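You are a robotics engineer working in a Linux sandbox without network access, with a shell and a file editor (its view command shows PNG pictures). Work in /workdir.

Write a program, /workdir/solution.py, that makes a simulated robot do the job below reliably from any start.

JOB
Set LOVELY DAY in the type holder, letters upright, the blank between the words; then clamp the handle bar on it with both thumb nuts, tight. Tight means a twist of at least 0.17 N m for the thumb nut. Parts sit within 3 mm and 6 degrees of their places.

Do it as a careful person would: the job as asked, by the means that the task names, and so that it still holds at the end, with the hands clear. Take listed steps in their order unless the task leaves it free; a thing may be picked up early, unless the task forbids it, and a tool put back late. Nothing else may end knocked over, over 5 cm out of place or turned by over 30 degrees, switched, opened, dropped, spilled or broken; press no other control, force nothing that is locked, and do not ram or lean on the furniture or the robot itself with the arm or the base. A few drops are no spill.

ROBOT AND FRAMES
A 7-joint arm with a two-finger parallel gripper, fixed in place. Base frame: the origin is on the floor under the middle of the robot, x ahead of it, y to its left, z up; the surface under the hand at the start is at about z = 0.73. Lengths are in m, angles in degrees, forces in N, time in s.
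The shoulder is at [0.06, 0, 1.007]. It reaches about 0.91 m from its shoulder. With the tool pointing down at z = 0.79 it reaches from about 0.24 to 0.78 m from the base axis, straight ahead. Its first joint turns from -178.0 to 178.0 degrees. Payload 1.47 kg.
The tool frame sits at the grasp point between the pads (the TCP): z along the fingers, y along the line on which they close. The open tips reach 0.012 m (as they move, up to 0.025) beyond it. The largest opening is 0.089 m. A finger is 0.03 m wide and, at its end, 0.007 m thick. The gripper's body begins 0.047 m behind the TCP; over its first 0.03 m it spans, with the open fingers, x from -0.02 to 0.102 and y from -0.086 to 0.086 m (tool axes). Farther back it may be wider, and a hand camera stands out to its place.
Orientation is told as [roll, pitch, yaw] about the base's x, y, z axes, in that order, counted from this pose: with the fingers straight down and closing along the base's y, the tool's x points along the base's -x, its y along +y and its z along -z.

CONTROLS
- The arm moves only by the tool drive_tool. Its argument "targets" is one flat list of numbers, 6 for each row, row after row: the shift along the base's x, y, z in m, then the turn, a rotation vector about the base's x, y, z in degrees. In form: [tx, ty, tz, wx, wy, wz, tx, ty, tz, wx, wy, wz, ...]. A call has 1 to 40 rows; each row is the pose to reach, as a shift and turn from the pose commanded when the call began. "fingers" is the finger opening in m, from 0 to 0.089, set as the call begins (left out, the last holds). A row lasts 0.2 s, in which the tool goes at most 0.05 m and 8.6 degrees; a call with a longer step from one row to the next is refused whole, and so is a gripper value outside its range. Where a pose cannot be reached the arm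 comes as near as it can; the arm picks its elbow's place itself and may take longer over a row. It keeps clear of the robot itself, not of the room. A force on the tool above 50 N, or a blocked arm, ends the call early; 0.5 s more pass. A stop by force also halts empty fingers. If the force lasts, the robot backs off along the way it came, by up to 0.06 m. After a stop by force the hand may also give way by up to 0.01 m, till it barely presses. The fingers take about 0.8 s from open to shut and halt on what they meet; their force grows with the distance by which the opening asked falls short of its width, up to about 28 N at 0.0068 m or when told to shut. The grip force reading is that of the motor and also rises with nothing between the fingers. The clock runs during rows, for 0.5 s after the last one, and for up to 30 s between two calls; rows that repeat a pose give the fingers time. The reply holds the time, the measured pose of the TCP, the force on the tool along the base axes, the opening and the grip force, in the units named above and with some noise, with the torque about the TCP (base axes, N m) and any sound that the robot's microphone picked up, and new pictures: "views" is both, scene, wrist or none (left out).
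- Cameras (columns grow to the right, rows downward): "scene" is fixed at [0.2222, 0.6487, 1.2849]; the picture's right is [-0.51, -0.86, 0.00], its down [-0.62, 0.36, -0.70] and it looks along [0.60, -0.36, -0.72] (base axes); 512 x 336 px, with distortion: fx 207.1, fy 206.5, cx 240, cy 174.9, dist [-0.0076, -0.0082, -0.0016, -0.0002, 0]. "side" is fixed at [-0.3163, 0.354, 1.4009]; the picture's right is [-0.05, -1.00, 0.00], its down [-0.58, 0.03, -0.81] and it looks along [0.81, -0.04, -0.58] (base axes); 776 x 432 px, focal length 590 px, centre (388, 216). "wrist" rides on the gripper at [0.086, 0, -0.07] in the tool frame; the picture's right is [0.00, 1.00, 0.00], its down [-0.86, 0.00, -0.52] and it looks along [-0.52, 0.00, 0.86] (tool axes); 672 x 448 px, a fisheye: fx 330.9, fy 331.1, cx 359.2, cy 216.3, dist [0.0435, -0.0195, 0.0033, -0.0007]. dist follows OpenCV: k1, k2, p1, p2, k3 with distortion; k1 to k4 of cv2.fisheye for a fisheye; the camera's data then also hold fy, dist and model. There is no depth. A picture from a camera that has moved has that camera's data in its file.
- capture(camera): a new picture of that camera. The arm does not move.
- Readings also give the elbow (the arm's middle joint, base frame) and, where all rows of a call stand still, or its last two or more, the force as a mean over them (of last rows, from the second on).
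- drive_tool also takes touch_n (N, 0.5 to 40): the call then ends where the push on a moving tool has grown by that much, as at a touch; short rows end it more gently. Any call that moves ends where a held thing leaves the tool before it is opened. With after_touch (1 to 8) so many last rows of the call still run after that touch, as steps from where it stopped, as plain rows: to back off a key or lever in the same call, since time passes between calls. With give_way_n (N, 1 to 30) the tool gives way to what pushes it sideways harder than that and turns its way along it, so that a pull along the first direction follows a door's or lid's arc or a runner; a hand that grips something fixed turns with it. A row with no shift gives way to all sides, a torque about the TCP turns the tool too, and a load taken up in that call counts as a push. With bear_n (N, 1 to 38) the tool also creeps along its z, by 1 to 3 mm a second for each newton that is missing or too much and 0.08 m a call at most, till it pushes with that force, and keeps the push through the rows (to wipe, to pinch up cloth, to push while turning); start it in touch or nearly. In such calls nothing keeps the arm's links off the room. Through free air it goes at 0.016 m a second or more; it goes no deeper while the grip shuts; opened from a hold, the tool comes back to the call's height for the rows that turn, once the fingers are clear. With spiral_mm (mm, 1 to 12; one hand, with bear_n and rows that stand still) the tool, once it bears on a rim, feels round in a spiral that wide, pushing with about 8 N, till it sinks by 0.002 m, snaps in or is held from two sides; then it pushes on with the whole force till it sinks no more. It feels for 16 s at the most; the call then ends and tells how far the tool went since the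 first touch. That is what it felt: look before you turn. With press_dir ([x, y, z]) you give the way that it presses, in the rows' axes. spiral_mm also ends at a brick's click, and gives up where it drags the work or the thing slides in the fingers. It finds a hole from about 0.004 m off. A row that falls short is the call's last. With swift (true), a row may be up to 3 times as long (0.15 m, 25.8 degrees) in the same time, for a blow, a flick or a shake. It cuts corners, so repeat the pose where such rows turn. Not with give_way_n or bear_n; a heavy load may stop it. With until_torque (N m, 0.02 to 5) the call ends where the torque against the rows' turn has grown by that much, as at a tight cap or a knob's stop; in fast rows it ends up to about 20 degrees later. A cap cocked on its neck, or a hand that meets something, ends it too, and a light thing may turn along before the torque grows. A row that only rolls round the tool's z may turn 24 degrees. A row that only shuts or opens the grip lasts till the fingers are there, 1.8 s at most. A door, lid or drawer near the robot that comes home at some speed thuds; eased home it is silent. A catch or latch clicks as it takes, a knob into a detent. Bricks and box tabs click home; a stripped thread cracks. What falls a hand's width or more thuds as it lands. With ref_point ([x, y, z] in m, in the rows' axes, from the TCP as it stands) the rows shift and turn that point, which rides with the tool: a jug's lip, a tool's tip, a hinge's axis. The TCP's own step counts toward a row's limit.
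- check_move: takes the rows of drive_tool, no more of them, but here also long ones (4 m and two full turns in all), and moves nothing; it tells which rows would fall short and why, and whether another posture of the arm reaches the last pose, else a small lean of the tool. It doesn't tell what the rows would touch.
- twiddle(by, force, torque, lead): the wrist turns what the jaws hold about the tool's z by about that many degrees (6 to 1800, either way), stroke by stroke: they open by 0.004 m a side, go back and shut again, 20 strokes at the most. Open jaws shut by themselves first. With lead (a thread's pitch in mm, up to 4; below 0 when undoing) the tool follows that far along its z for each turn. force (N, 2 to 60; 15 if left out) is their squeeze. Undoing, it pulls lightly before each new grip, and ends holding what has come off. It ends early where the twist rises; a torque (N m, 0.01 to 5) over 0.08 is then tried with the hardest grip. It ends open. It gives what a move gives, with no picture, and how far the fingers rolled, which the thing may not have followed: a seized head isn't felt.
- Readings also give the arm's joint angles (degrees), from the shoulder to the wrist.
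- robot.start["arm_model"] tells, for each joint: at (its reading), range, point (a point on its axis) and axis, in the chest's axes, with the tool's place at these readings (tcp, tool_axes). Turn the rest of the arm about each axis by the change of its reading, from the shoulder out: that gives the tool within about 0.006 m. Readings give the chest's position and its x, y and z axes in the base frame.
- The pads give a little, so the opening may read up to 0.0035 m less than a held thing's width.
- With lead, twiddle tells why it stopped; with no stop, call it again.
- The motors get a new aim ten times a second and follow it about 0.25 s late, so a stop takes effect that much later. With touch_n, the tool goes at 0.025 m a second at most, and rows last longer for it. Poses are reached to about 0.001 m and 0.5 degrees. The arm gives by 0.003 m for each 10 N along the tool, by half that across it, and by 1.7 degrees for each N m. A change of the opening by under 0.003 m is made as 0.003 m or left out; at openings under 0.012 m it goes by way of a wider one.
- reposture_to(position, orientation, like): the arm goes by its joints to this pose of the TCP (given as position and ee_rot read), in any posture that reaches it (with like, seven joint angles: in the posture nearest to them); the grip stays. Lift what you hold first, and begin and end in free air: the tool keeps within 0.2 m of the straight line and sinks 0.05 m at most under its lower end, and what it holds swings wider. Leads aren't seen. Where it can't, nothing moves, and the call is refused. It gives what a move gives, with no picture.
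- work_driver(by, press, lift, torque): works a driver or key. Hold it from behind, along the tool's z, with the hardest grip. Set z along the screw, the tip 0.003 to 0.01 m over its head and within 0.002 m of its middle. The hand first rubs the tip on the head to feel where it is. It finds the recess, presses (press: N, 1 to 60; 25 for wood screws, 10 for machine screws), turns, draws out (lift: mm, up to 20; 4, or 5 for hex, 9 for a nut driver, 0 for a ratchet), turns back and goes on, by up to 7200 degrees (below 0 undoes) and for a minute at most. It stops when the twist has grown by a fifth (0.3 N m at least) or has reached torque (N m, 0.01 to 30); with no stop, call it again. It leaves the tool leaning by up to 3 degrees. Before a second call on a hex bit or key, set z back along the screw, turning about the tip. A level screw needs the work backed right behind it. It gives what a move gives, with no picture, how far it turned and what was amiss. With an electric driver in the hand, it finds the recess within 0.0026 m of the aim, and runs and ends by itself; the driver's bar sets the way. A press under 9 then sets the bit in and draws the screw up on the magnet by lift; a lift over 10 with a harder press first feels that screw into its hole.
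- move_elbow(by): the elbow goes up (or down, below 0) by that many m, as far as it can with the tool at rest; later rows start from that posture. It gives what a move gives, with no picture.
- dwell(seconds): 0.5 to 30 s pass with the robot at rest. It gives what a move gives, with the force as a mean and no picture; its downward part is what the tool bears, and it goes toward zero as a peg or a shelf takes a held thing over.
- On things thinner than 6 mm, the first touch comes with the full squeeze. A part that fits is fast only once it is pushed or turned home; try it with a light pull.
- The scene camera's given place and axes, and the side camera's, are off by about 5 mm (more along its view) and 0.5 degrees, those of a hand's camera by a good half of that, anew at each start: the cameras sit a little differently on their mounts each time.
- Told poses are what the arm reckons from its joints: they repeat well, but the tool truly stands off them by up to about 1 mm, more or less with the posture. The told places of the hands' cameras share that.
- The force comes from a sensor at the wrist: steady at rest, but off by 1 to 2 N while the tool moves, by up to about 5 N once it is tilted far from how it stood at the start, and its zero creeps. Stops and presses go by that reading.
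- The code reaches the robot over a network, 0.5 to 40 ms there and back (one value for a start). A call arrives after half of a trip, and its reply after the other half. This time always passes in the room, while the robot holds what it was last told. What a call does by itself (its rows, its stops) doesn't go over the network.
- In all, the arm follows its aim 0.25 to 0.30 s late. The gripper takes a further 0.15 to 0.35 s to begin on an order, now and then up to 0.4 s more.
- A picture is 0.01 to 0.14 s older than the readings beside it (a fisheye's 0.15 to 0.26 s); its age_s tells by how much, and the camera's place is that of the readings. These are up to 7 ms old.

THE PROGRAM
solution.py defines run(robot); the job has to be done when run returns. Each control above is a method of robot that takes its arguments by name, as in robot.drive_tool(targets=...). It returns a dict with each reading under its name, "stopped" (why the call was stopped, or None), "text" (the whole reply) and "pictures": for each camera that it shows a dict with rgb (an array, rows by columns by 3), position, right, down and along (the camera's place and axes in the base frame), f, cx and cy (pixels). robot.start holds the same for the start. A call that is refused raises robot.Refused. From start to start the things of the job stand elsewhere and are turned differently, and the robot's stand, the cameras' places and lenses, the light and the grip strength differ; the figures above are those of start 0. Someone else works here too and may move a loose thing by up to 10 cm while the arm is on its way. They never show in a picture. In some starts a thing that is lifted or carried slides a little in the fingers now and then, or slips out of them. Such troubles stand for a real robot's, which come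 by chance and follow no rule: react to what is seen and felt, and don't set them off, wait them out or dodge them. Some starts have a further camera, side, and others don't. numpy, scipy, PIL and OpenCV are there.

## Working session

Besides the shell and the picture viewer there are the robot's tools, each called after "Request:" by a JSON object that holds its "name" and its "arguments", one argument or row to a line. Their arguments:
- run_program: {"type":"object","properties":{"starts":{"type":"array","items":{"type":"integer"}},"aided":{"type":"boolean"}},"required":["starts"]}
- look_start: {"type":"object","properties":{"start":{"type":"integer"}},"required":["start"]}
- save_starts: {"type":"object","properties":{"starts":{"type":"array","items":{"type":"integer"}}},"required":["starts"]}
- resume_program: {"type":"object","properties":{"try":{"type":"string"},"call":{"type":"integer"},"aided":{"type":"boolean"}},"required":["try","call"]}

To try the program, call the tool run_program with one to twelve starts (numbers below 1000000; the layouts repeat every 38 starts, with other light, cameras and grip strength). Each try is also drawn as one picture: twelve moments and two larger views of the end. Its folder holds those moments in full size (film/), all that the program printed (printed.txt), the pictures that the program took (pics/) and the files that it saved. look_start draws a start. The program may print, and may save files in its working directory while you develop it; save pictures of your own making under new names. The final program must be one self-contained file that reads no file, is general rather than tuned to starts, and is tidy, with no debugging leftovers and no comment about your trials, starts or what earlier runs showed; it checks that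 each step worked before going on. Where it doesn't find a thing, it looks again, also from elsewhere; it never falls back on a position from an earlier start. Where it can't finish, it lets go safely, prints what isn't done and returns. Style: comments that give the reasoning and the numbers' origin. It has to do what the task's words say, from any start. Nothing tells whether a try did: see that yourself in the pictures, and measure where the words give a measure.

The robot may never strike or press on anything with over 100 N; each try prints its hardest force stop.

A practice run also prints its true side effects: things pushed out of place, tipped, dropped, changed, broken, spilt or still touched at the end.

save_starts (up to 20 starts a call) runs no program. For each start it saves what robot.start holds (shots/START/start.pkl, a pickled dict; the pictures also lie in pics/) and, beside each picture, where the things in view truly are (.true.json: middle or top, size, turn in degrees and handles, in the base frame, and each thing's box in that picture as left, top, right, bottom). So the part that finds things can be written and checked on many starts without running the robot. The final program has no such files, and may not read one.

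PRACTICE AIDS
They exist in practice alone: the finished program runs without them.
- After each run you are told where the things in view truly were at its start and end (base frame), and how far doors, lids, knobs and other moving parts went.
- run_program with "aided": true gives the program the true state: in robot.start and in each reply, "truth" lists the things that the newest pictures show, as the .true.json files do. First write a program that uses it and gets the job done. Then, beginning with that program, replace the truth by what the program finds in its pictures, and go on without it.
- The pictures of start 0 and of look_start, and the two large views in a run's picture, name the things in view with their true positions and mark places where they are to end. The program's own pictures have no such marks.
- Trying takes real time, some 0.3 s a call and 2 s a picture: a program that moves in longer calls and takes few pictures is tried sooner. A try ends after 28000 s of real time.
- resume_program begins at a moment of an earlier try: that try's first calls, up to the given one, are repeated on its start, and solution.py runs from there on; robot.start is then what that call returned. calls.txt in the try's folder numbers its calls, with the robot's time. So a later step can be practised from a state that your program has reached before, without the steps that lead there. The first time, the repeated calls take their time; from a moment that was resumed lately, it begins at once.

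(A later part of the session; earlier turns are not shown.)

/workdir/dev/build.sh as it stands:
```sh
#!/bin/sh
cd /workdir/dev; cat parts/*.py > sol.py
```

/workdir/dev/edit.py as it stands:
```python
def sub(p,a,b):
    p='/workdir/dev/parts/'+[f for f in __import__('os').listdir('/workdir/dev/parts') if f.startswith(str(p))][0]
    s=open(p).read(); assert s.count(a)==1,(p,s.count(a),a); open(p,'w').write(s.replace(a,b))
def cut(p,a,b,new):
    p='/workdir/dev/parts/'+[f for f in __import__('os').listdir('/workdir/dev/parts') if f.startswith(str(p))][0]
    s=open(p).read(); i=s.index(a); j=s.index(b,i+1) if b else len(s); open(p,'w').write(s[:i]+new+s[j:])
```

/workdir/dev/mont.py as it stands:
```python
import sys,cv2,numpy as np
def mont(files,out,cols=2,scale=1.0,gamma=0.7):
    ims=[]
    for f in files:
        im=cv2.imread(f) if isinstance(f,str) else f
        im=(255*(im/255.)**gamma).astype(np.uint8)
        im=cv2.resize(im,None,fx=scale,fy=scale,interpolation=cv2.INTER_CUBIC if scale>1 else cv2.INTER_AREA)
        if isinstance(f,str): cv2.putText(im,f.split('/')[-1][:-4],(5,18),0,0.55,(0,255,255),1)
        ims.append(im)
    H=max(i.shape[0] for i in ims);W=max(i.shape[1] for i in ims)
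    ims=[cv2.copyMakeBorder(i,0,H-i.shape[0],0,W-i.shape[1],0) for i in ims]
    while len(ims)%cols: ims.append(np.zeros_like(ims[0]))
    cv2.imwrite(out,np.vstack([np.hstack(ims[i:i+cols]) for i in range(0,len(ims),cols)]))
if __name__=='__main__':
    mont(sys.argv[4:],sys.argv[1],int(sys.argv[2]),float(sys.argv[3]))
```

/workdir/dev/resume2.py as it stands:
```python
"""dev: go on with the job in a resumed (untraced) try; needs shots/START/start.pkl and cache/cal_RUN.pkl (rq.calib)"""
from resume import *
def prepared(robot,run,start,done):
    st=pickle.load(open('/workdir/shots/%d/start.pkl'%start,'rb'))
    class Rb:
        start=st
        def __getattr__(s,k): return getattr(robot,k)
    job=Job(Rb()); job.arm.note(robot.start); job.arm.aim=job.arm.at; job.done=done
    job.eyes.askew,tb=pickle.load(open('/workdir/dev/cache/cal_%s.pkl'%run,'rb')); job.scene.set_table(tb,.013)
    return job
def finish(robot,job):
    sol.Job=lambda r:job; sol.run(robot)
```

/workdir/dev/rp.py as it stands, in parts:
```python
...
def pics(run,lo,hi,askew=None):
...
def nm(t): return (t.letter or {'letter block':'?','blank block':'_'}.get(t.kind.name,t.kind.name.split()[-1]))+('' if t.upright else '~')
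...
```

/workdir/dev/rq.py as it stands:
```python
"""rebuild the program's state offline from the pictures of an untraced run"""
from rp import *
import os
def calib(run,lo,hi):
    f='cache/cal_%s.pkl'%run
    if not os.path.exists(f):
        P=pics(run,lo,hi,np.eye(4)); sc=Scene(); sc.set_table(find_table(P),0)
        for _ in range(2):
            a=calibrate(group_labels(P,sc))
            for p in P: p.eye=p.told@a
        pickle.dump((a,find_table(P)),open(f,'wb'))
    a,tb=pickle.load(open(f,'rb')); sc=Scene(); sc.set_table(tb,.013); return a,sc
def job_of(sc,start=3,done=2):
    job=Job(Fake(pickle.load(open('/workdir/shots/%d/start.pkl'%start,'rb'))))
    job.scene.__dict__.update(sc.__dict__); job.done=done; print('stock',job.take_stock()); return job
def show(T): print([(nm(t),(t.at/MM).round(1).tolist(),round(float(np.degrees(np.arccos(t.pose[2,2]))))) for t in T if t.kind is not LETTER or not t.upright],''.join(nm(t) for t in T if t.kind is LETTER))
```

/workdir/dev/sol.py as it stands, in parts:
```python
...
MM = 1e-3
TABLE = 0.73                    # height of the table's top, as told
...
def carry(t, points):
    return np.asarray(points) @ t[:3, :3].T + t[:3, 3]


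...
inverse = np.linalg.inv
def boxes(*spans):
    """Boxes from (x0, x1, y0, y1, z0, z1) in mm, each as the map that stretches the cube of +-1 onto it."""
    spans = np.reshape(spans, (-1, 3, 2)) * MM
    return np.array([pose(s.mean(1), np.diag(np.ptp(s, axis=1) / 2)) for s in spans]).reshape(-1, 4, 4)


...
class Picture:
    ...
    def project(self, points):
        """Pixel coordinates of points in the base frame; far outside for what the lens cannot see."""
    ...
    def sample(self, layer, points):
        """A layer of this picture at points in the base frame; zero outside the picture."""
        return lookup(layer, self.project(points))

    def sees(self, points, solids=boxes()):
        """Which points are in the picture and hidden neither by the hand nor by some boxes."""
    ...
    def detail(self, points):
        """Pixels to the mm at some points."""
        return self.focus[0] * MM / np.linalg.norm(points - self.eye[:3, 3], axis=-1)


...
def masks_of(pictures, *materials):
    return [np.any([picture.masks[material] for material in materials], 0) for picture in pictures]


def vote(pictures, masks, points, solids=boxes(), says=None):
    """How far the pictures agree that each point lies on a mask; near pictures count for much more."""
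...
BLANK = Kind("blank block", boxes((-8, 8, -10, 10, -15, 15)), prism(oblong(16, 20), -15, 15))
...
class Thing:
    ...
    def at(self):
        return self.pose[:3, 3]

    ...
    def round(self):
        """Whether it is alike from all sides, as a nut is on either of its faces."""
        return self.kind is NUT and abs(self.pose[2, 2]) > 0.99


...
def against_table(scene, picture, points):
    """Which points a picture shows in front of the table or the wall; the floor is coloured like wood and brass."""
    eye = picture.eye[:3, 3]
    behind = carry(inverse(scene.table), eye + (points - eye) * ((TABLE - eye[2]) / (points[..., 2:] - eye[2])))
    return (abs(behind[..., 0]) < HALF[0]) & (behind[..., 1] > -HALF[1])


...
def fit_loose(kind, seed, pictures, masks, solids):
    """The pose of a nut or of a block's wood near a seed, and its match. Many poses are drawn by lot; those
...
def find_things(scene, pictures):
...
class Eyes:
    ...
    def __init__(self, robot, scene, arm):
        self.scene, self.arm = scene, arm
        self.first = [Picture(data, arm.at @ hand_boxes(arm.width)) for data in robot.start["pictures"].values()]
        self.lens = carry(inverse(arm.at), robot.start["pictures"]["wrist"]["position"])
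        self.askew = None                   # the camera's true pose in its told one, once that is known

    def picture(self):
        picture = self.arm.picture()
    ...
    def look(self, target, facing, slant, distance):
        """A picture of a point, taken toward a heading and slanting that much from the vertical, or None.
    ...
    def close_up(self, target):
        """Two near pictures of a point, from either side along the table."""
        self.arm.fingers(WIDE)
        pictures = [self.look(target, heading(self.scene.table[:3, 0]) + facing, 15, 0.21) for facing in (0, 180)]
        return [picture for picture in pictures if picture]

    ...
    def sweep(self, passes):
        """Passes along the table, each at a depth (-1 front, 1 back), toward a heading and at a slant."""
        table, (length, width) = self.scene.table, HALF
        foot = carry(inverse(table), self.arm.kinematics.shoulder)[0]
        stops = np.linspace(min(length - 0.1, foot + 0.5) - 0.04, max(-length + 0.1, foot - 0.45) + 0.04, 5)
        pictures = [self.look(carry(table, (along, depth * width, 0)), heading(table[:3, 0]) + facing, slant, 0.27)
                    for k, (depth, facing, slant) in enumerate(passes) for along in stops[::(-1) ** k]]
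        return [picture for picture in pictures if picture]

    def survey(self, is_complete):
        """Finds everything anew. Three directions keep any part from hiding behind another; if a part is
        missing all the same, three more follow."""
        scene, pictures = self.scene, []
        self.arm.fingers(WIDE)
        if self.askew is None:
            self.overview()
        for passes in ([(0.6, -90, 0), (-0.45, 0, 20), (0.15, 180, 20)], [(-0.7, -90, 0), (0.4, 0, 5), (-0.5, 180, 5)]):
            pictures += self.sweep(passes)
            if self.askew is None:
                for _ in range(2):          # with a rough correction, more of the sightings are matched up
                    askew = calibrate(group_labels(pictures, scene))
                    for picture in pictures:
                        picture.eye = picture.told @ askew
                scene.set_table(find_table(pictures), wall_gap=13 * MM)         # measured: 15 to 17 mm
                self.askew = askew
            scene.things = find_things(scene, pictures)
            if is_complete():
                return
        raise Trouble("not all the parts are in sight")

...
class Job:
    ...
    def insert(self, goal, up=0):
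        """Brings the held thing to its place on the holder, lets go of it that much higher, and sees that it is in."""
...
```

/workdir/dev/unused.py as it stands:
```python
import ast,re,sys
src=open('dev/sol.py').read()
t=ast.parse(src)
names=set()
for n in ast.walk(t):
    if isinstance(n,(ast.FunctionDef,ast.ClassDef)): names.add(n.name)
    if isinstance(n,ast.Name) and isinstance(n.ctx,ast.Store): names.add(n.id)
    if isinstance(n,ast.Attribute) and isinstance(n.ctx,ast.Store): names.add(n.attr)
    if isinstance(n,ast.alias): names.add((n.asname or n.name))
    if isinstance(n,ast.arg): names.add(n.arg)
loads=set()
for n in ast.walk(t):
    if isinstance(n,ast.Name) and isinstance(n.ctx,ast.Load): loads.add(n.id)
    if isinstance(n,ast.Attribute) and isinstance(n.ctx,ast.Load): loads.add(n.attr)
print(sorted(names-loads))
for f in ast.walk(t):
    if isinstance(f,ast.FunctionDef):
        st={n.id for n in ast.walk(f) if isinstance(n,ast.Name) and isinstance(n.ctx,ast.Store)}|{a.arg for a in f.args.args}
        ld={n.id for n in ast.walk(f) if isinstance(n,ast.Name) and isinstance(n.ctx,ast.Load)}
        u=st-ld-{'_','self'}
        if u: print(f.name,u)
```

```bash
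cd /workdir; cmp solution.py dev/sol_072.py && echo same; ls runs/072_start302/pics | grep wrist.png | awk -F_ '{printf "%d\n", $1}' | sort -n | head -110 | tr '\n' ' '; echo; awk 'NR>1 && $2-p>20{print} {p=$2}' runs/072_start302/calls.txt | head -12
```

```text
same
0 7 11 15 17 20 22 25 29 31 34 37 39 46 48 51 53 56 61 67 76 82 95 103 109 116 124 127 138 144 155 168 174 182 190 199 204 210 218 222 229 234 241 257 259 261 263 266 269 271 273 275 278 284 287 289 291 294 301 303 307 309 315 317 319 321 323 328 331 333 335 337 347 349 351 353 355 358 361 363 365 367 373 376 378 380 383 390 392 396 398 403 405 407 410 412 417 419 421 423 425 435 437 439 441 443 446 448 450 452 
45 104.8 s drive_tool
256 477.7 s reposture_to
296 574.3 s drive_tool
339 675.7 s reposture_to
379 772.6 s drive_tool
422 872.1 s reposture_to
462 963.8 s drive_tool
505 1064.7 s reposture_to
545 1157.0 s drive_tool
588 1263.9 s reposture_to
628 1357.5 s drive_tool
671 1458.7 s reposture_to
```

View /workdir/runs/072_start302/film.png

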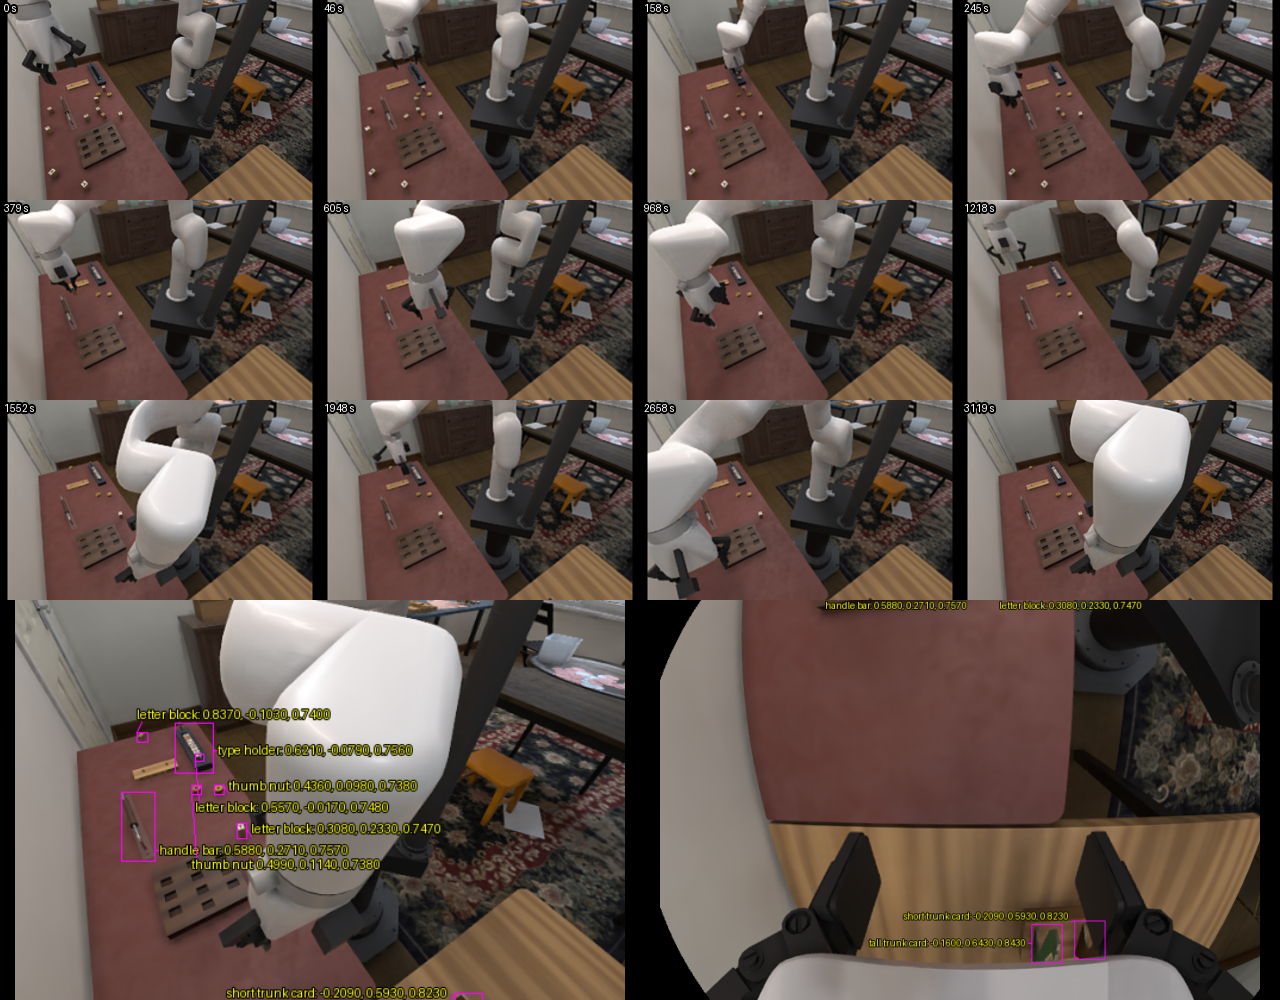

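```bash
cd /workdir/dev; export OMP_NUM_THREADS=1 OPENBLAS_NUM_THREADS=1
cat > q21.py <<'E'
from rq import *
from mont import mont
a,sc=calib('072_start302',15,44)
P=pics('072_start302',215,295,a); at=np.array([.837,-.103,.74])
print('in table frame',carry(inverse(sc.table),at)/MM, 'n',len(P))
ims=[]
for i,p in enumerate(P):
    if p.sees(at[None])[0]:
        uv=p.project(at).round().astype(int)
        print(i,uv,'detail %.2f'%p.detail(at),'against',against_table(sc,p,at[None]),{k:round(float(p.sample(m,at[None])[0]),1) for k,m in p.masks.items() if p.sample(m,at[None])[0]>0})
        im=cv2.copyMakeBorder(p.rgb[...,::-1],50,50,50,50,0)[uv[1]:uv[1]+100,uv[0]:uv[0]+100]; ims.append(im)
mont(ims[:12],'/tmp/m.png',6,2.5)
masks=masks_of(P,'wood')
for h in (8,15): print(h,vote(P,masks,np.array([[.837,-.103,TABLE+h*MM]]),says=functools.partial(against_table,sc)),vote(P,masks,np.array([[.837,-.103,TABLE+h*MM]])))
w,m=fit_loose(BLANK,at,P,masks_of(P,'wood','rubber','white'),boxes()); print(w[:3,3],m)
job=job_of(sc,302%38,0) if 0 else None
E
timeout 400 python3 q21.py
```

```text
in table frame [506.75  -5.74  10.  ] n 20
2 [130  15] detail 1.44 against [ True] {'table': 1.0, 'bare': 1.0}
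3 [106  15] detail 1.54 against [ True] {'table': 1.0, 'bare': 1.0}
5 [526 272] detail 0.98 against [ True] {'wood': 1.0}
6 [655 261] detail 0.73 against [ True] {'wood': 1.0}
14 [439 274] detail 0.90 against [ True] {'wood': 1.0}
8 [0.23] [0.23]
15 [0.24] [0.24]
[ 0.84 -0.1   0.74] 0.319948487831012
```

View /tmp/m.png

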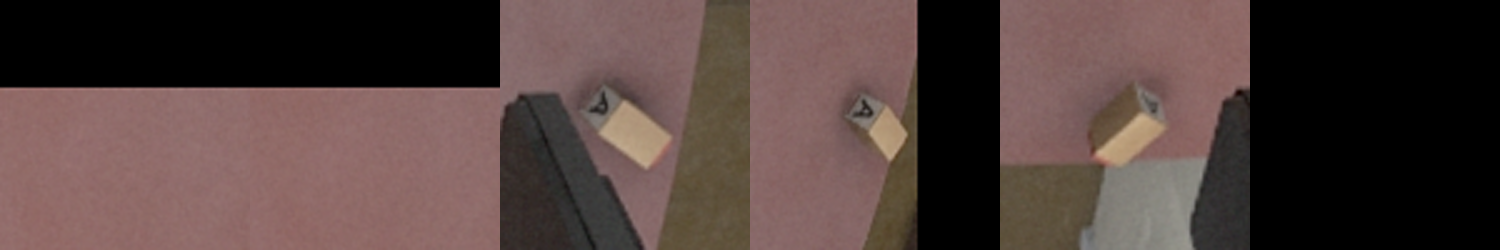

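```bash
cd /workdir/dev; export OMP_NUM_THREADS=1 OPENBLAS_NUM_THREADS=1
cat > q21.py <<'E'
from rq import *
import sol, multiprocessing as mp
a,sc=calib('072_start302',15,44)
f0=sol.fit_loose
def one(r):
    out=[]
    def f(kind,seed,*k):
        w,m=f0(kind,seed,*k); out.append('  %s seed %s -> %s m %.2f'%(kind.name,(seed/MM).round(),(w[:3,3]/MM).round(),m)); return w,m
    sol.fit_loose=f
    P=pics('072_start302',*r,a); masks=masks_of(P,'wood')
    out.append(str([vote(P,masks,np.array([[.837,-.103,TABLE+h*MM]]),says=functools.partial(against_table,sc)) for h in (8,15)]))
    T=find_things(sc,P)
    out.append(str([(nm(t),(t.at/MM).round().tolist()) for t in T]))
    return '\n'.join(out)
with mp.Pool(2) as p:
    for o in p.imap(one,((257,295),(257,338))): print(o)
E
timeout 500 python3 q21.py
```

```text
[array([0.85]), array([0.88])]
  thumb nut seed [498. 112. 738.] -> [499. 113. 738.] m 0.68
  thumb nut seed [437.  97. 745.] -> [436.  97. 738.] m 0.66
  blank block seed [ 836. -106.  745.] -> [ 840. -108.  742.] m 0.52
[('holder', [621.0, -80.0, 730.0]), ('rest', [338.0, 390.0, 730.0]), ('block', [674.0, 54.0, 730.0]), ('bar', [588.0, 270.0, 730.0]), ('Y', [309.0, 233.0, 747.0]), ('O', [571.0, -32.0, 747.0]), ('L', [556.0, -18.0, 747.0]), ('L', [614.0, -73.0, 747.0]), ('V', [586.0, -46.0, 747.0]), ('Y', [629.0, -87.0, 747.0]), ('D', [657.0, -115.0, 747.0]), ('E', [600.0, -59.0, 747.0]), ('_', [643.0, -101.0, 749.0]), ('nut', [499.0, 113.0, 738.0]), ('nut', [436.0, 97.0, 738.0]), ('_~', [840.0, -108.0, 742.0])]
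[array([0.85]), array([0.88])]
  thumb nut seed [498. 112. 738.] -> [499. 113. 740.] m 0.68
  thumb nut seed [437.  97. 745.] -> [436.  97. 738.] m 0.72
  blank block seed [ 836. -106.  745.] -> [ 840. -108.  742.] m 0.52
[('holder', [621.0, -79.0, 730.0]), ('rest', [338.0, 390.0, 730.0]), ('block', [674.0, 54.0, 730.0]), ('bar', [588.0, 270.0, 730.0]), ('Y', [309.0, 233.0, 747.0]), ('Y', [629.0, -87.0, 747.0]), ('L', [557.0, -17.0, 747.0]), ('L', [614.0, -73.0, 747.0]), ('O', [571.0, -31.0, 747.0]), ('V', [586.0, -45.0, 747.0]), ('D', [657.0, -115.0, 747.0]), ('E', [600.0, -59.0, 747.0]), ('_', [643.0, -100.0, 749.0]), ('nut', [499.0, 113.0, 738.0]), ('nut', [436.0, 97.0, 738.0]), ('_~', [840.0, -108.0, 742.0])]
```

```bash
cd /workdir/dev; export OMP_NUM_THREADS=1 OPENBLAS_NUM_THREADS=1
cat > e5.py <<'E'
from edit import *
sub('70_job','''        self.askew = None                   # the camera's true pose in its told one, once that is known
''','''        self.askew = None                   # the camera's true pose in its told one, once that is known
        self.dice = np.random.default_rng(0)
''')
sub('70_job','''        pictures = [self.look(carry(table, (along,''','''        if self.askew is not None:          # the same views again would only lead to the same mistake
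            stops += self.dice.uniform(-0.03, 0.03, len(stops))
        pictures = [self.look(carry(table, (along,''')
sub('70_job','''        missing all the same, three more follow."""''','''        missing all the same, three more follow, and near pictures of fallen parts, which are easily mistaken."""''')
sub('70_job','''            pictures += self.sweep(passes)
''','''            for thing in scene.things if pictures else ():
                pictures += [] if thing.upright else self.close_up(thing.at)
            pictures += self.sweep(passes)
''')
E
python3 e5.py; cd ..; sh dev/build.sh; awk 'length>120' dev/sol.py; sed -n 236,258p runs/072_start302/calls.txt | tr '\n' ';'
cat > solution.py <<'E'
import sys; sys.path.insert(0,'/workdir/dev')
from resume2 import *
def run(robot):
    finish(robot, prepared(robot,'072_start302',302,0))
E
cd dev; python3 mont.py /tmp/m.png 2 0.7 ../runs/072_start302/pics/241_wrist.png ../runs/072_start302/pics/257_wrist.png
```

```text
236 414.7 s drive_tool;237 416.8 s reposture_to;238 419.0 s drive_tool;239 421.2 s reposture_to;240 423.4 s drive_tool;241 425.0 s reposture_to;242 426.5 s reposture_to;243 428.0 s reposture_to;244 429.5 s reposture_to;245 431.0 s reposture_to;246 432.4 s drive_tool;247 433.8 s reposture_to;248 435.2 s reposture_to;249 436.5 s drive_tool;250 437.9 s reposture_to;251 439.3 s drive_tool;252 441.3 s reposture_to;253 443.5 s drive_tool;254 444.8 s reposture_to;255 446.2 s drive_tool;256 477.7 s reposture_to;257 479.4 s reposture_to;258 480.9 s reposture_to;
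```

Request:
{"name": "save_starts", "arguments": {
  "starts": [302]
}}

```text
shots/302: start.pkl, pics/000_scene.true.json, pics/000_wrist.true.json, pics/000_side.true.json
```

Request:
{"name": "resume_program", "arguments": {
  "try": "072_start302",
  "call": 255,
  "aided": true
}}

```text
start 302: the program ran to its end; ended at 1310 s after 539 calls; force stops 0; side effects: none; picture: runs/074_start302/film.png
truly, at the start (base frame, m): type holder middle [0.621, -0.079, 0.756], turned 136.0 degrees; letter block middle [0.435, 0.552, 0.747], turned 166.0 degrees; letter block middle [0.308, 0.233, 0.747], turned -145.0 degrees; letter block middle [0.461, 0.289, 0.747], turned 152.0 degrees; blank block middle [0.389, 0.257, 0.745], turned -118.0 degrees; letter block middle [0.478, 0.163, 0.747], turned -62.0 degrees; letter block middle [0.43, 0.232, 0.747], turned 49.0 degrees; letter block middle [0.668, 0.292, 0.747], turned 71.0 degrees; letter block middle [0.301, 0.557, 0.747], turned 69.0 degrees; letter block middle [0.487, 0.063, 0.747], turned 30.0 degrees; letter block middle [0.588, 0.397, 0.747], turned 62.0 degrees; handle bar middle [0.588, 0.271, 0.757], turned 139.0 degrees; thumb nut middle [0.499, 0.114, 0.738], turned 0.0 degrees; thumb nut middle [0.436, 0.098, 0.738], turned -7.0 degrees; type rest middle [0.338, 0.391, 0.739], turned -45.0 degrees
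truly, at the end (base frame, m): type holder middle [0.621, -0.08, 0.756], turned 135.0 degrees; letter block middle [0.671, -0.128, 0.748], turned -45.0 degrees; letter block middle [0.685, -0.142, 0.748], turned -45.0 degrees; letter block middle [0.6, -0.059, 0.748], turned -45.0 degrees; blank block middle [0.643, -0.101, 0.749], turned 135.0 degrees; letter block middle [0.557, -0.017, 0.748], turned -45.0 degrees; letter block middle [0.657, -0.115, 0.748], turned -45.0 degrees; letter block middle [0.571, -0.031, 0.748], turned -44.0 degrees; letter block middle [0.628, -0.087, 0.748], turned -45.0 degrees; letter block middle [0.585, -0.045, 0.748], turned -45.0 degrees; letter block middle [0.614, -0.073, 0.748], turned -44.0 degrees; handle bar middle [0.622, -0.08, 0.792], turned 135.0 degrees; thumb nut middle [0.705, -0.162, 0.781], turned 143.0 degrees; thumb nut middle [0.537, 0.003, 0.781], turned 71.0 degrees; nut block middle [0.674, 0.055, 0.741], turned -45.0 degrees
truly, parts that move: light switch rocker turns from -7 (shut) to 7 (open) degrees: 7 at the start, 7 to 7 on the way, 7 at the end
Done: the type is set and clamped.
```

```bash
cd /workdir; cp dev/sol_072.py solution.py; R=$(ls -d runs/*_start302 | tail -1); echo $R; cut -c1-170 $R/trace.txt | head -50
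```

```text
runs/074_start302
  509 SURVEY 15 holder rest block bar Y O L V L Y E D _ nut nut _~
  621 SURVEY 31 holder rest block bar L Y O L Y V D E _ nut nut ?~
  621 PICK ? [ 837.0 -103.7  740.6] tilt 12 grip [11.4  0.0 25.4] w 34
  664    refit ? m 0.50 d [ 0.3 -1.2  0.0] r [ 0.0 -0.0 -0.4] ERR [ 0.3 -1.9  0.6] yaw -1 tilt 90/90
  668    lower short 0.7 xy [-0.1  0.3] tilt 12 [0.3 0.3 0.7] 
  671 PARK [438.9 218.4 740.0]
  678    held ? ERR [-0.6 -0.2  0.4] yaw -0 tilt 90/90 toolx [0.8 0.5 0.2]
  681    lower short 0.9 xy [ 0.2 -0.3] tilt 12 [-0.3 -0.3  3.1] 
  700    refit ? m 0.65 d [ 0.6 -0.5  0.0] r [-0.0 -0.0 -0.0] ERR [ 0.5 -0.2  0.0] yaw -0 tilt 90/90
  700 PICK ? [439.5 217.8 740.0] tilt 36 grip [-3.1  0.0 31.9] w 16
  710    refit ? m 0.58 d [ 0.7 -0.5  0.0] r [-0.0 -0.0  2.3] ERR [ 1.2 -0.6  0.0] yaw 2 tilt 90/90
  713    lower short 0.2 xy [-0.3 -0.7] tilt 36 [0.3 0.5 0.9] 
  716 PARK [438.9 218.4 746.8]
  722    held ? ERR [-0.2 -0.4 -1.2] yaw 1 tilt 1/0 toolx [-0.5  0.3  0.8]
  726    lower short 0.0 xy [-0.3  0.1] tilt 54 [-0.1  0.8  0.6] 
  744    refit ? m 0.65 d [0.1 0.2 0.0] r [ 0.0  0.0 -3.8] ERR [-0.0 -0.4 -0.2] yaw -3 tilt 0/0
  744 PICK A [439.1 218.4 746.8] tilt 0 grip [ 6.0 -0.0 30.8] w 20
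  752    refit A m 0.93 d [ 0.2 -0.6  0.0] r [ 0.0  0.0 -0.2] ERR [ 0.3 -1.1 -0.2] yaw -0 tilt 0/0
  754    lower short 0.0 xy [-0.4  0.4] tilt 0 [0.2 0.4 0.9] 
  763    held A ERR [ 0.2 -0.4  0.6] yaw -0 tilt 0/0 toolx [-0.7  0.7  0.0]
  763    refit holder m 0.87 d [0.6 0.1 0.0] r [0.0 0.0 0.1] ERR [ 0.9 -0.4  0.0] yaw -0 tilt 0/0
  766    lower short -0.4 xy [-0.5  0.3] tilt 0 [0.1 0.4 0.8] 
  768    lower short 0.7 xy [-0.1 -0.4] tilt 0 [-0.9  0.5  3.3] 
  768    eased -0.3 up 0 xy [-0.1 -0.4] [-0.9  0.5  3.3] grip 27.5
  772    refit A m 0.95 d [-0.2  0.2  0.0] r [0.0 0.0 0.0] ERR [ 0.9 -1.0 -0.2] yaw -0 tilt 0/0
  772 PICK Y [308.7 233.0 746.7] tilt 0 grip [ 6.0  0.0 30.8] w 20
  781    refit Y m 0.94 d [-0.3 -0.5  0.0] r [0.0 0.0 0.2] ERR [ 0.4 -0.5 -0.3] yaw -0 tilt 0/0
  784    lower short 0.0 xy [ 0.2 -0.7] tilt 0 [0.1 0.6 0.8] 
  797    held Y ERR [ 0.0 -0.8  0.1] yaw -0 tilt 0/0 toolx [-0.7  0.7 -0.0]
  797    refit holder m 0.87 d [0.0 0.1 0.0] r [ 0.0  0.0 -0.2] ERR [ 0.9 -0.3  0.0] yaw -0 tilt 0/0
  799    lower short -0.0 xy [0.1 0.4] tilt 0 [0.2 0.7 0.8] 
  801    lower short 1.2 xy [0.0 0.4] tilt 0 [0.1 0.1 2.6] 
  801    eased 0.2 up 0 xy [0.0 0.4] [0.1 0.1 2.6] grip 26.9
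  806    refit Y m 0.94 d [0.4 0.4 0.0] r [0.0 0.0 0.0] ERR [ 0.7 -0.8 -0.2] yaw -0 tilt 0/0
  819    refit holder m 0.91 d [-0.7  0.0  0.0] r [0.0 0.0 0.3] ERR [ 0.2 -0.3  0.0] yaw -0 tilt 0/0
  819    refit L m 0.97 d [-0.3  0.2  0.0] r [0.0 0.0 0.0] ERR [-0.8 -0.0 -1.3] yaw -0 tilt 0/0
  819    refit O m 0.96 d [-0.2  0.1  0.0] r [0.0 0.0 0.0] ERR [-0.1 -0.9 -1.3] yaw 1 tilt 0/0
  819    refit V m 0.94 d [ 0.3 -0.1  0.0] r [0.0 0.0 0.0] ERR [-0.5 -1.1 -1.3] yaw 1 tilt 0/0
  819    refit E m 0.93 d [0.2 0.0 0.0] r [0.0 0.0 0.0] ERR [-0.1 -1.0 -1.3] yaw 1 tilt 0/0
  819    refit L m 0.94 d [ 0.1 -0.1  0.0] r [0.0 0.0 0.0] ERR [ 0.2 -1.1 -1.3] yaw 0 tilt 0/0
  819    refit Y m 0.94 d [ 0.1 -0.1  0.0] r [0.0 0.0 0.0] ERR [-0.5 -1.1 -1.3] yaw 1 tilt 0/0
  819    refit _ m 0.75 d [ 0.2 -0.4  0.0] r [0.0 0.0 0.0] ERR [-0.1 -0.5  0.5] yaw -0 tilt 0/0
  819    refit D m 0.92 d [ 0.1 -0.3  0.0] r [0.0 0.0 0.0] ERR [ 0.3 -0.6 -1.3] yaw 0 tilt 0/0
  819    refit A m 0.95 d [-0.3 -0.0  0.0] r [0.0 0.0 0.0] ERR [ 0.2 -1.0 -0.2] yaw -0 tilt 0/0
  819    refit Y m 0.98 d [0.1 0.1 0.0] r [0.0 0.0 0.0] ERR [-0.1 -0.8 -0.2] yaw -0 tilt 0/0
  819 PICK bar [587.9 270.3 730.0] tilt 0 grip [-0.0  0.0 59.7] w 18
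  824    refit bar m 0.48 d [-1.3  0.6  0.0] r [ 0.0  0.0 -0.1] ERR [-1.4 -0.1  0.3] yaw 0 tilt 0/0
  826    lower short -0.6 xy [-0.1  0.3] tilt 0 [0.5 0.4 0.9] 
  832    held bar ERR [-1.0  0.3 -0.5] yaw -0 tilt 0/0 toolx [ 0.7 -0.7 -0.0]
  832    refit holder m 0.44 d [-0.5 -0.3  0.0] r [0.0 0.0 0.0] ERR [-0.2 -0.5  0.0] yaw -0 tilt 0/0
```

```bash
cd /workdir/dev; export OMP_NUM_THREADS=1 OPENBLAS_NUM_THREADS=1
cat > e6.py <<'E'
from edit import *
sub('70_job','''            for thing in scene.things if pictures else ():
                pictures += [] if thing.upright else self.close_up(thing.at)
''','''            if pictures:
                pictures += [p for thing in scene.things if not thing.upright for p in self.close_up(thing.at)]
''')
E
python3 e6.py; cd ..; sh dev/build.sh; python3 dev/unused.py; awk 'length>120' dev/sol.py; diff dev/sol_072.py dev/sol.py; cp dev/sol.py dev/sol_075.py; cp -r dev/parts dev/parts_075; cp dev/sol.py solution.py; python3 -c "import solution"
```

```text
['_', '__init__', 'run']
find_loose {'mask'}
1216a1217
>         self.dice = np.random.default_rng(0)
1264a1266,1267
>         if self.askew is not None:          # the same views again would only lead to the same mistake
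>             stops += self.dice.uniform(-0.03, 0.03, len(stops))
1271c1274
<         missing all the same, three more follow."""
---
>         missing all the same, three more follow, and near pictures of fallen parts, which are easily mistaken."""
1276a1280,1281
>             if pictures:
>                 pictures += [p for thing in scene.things if not thing.upright for p in self.close_up(thing.at)]
```

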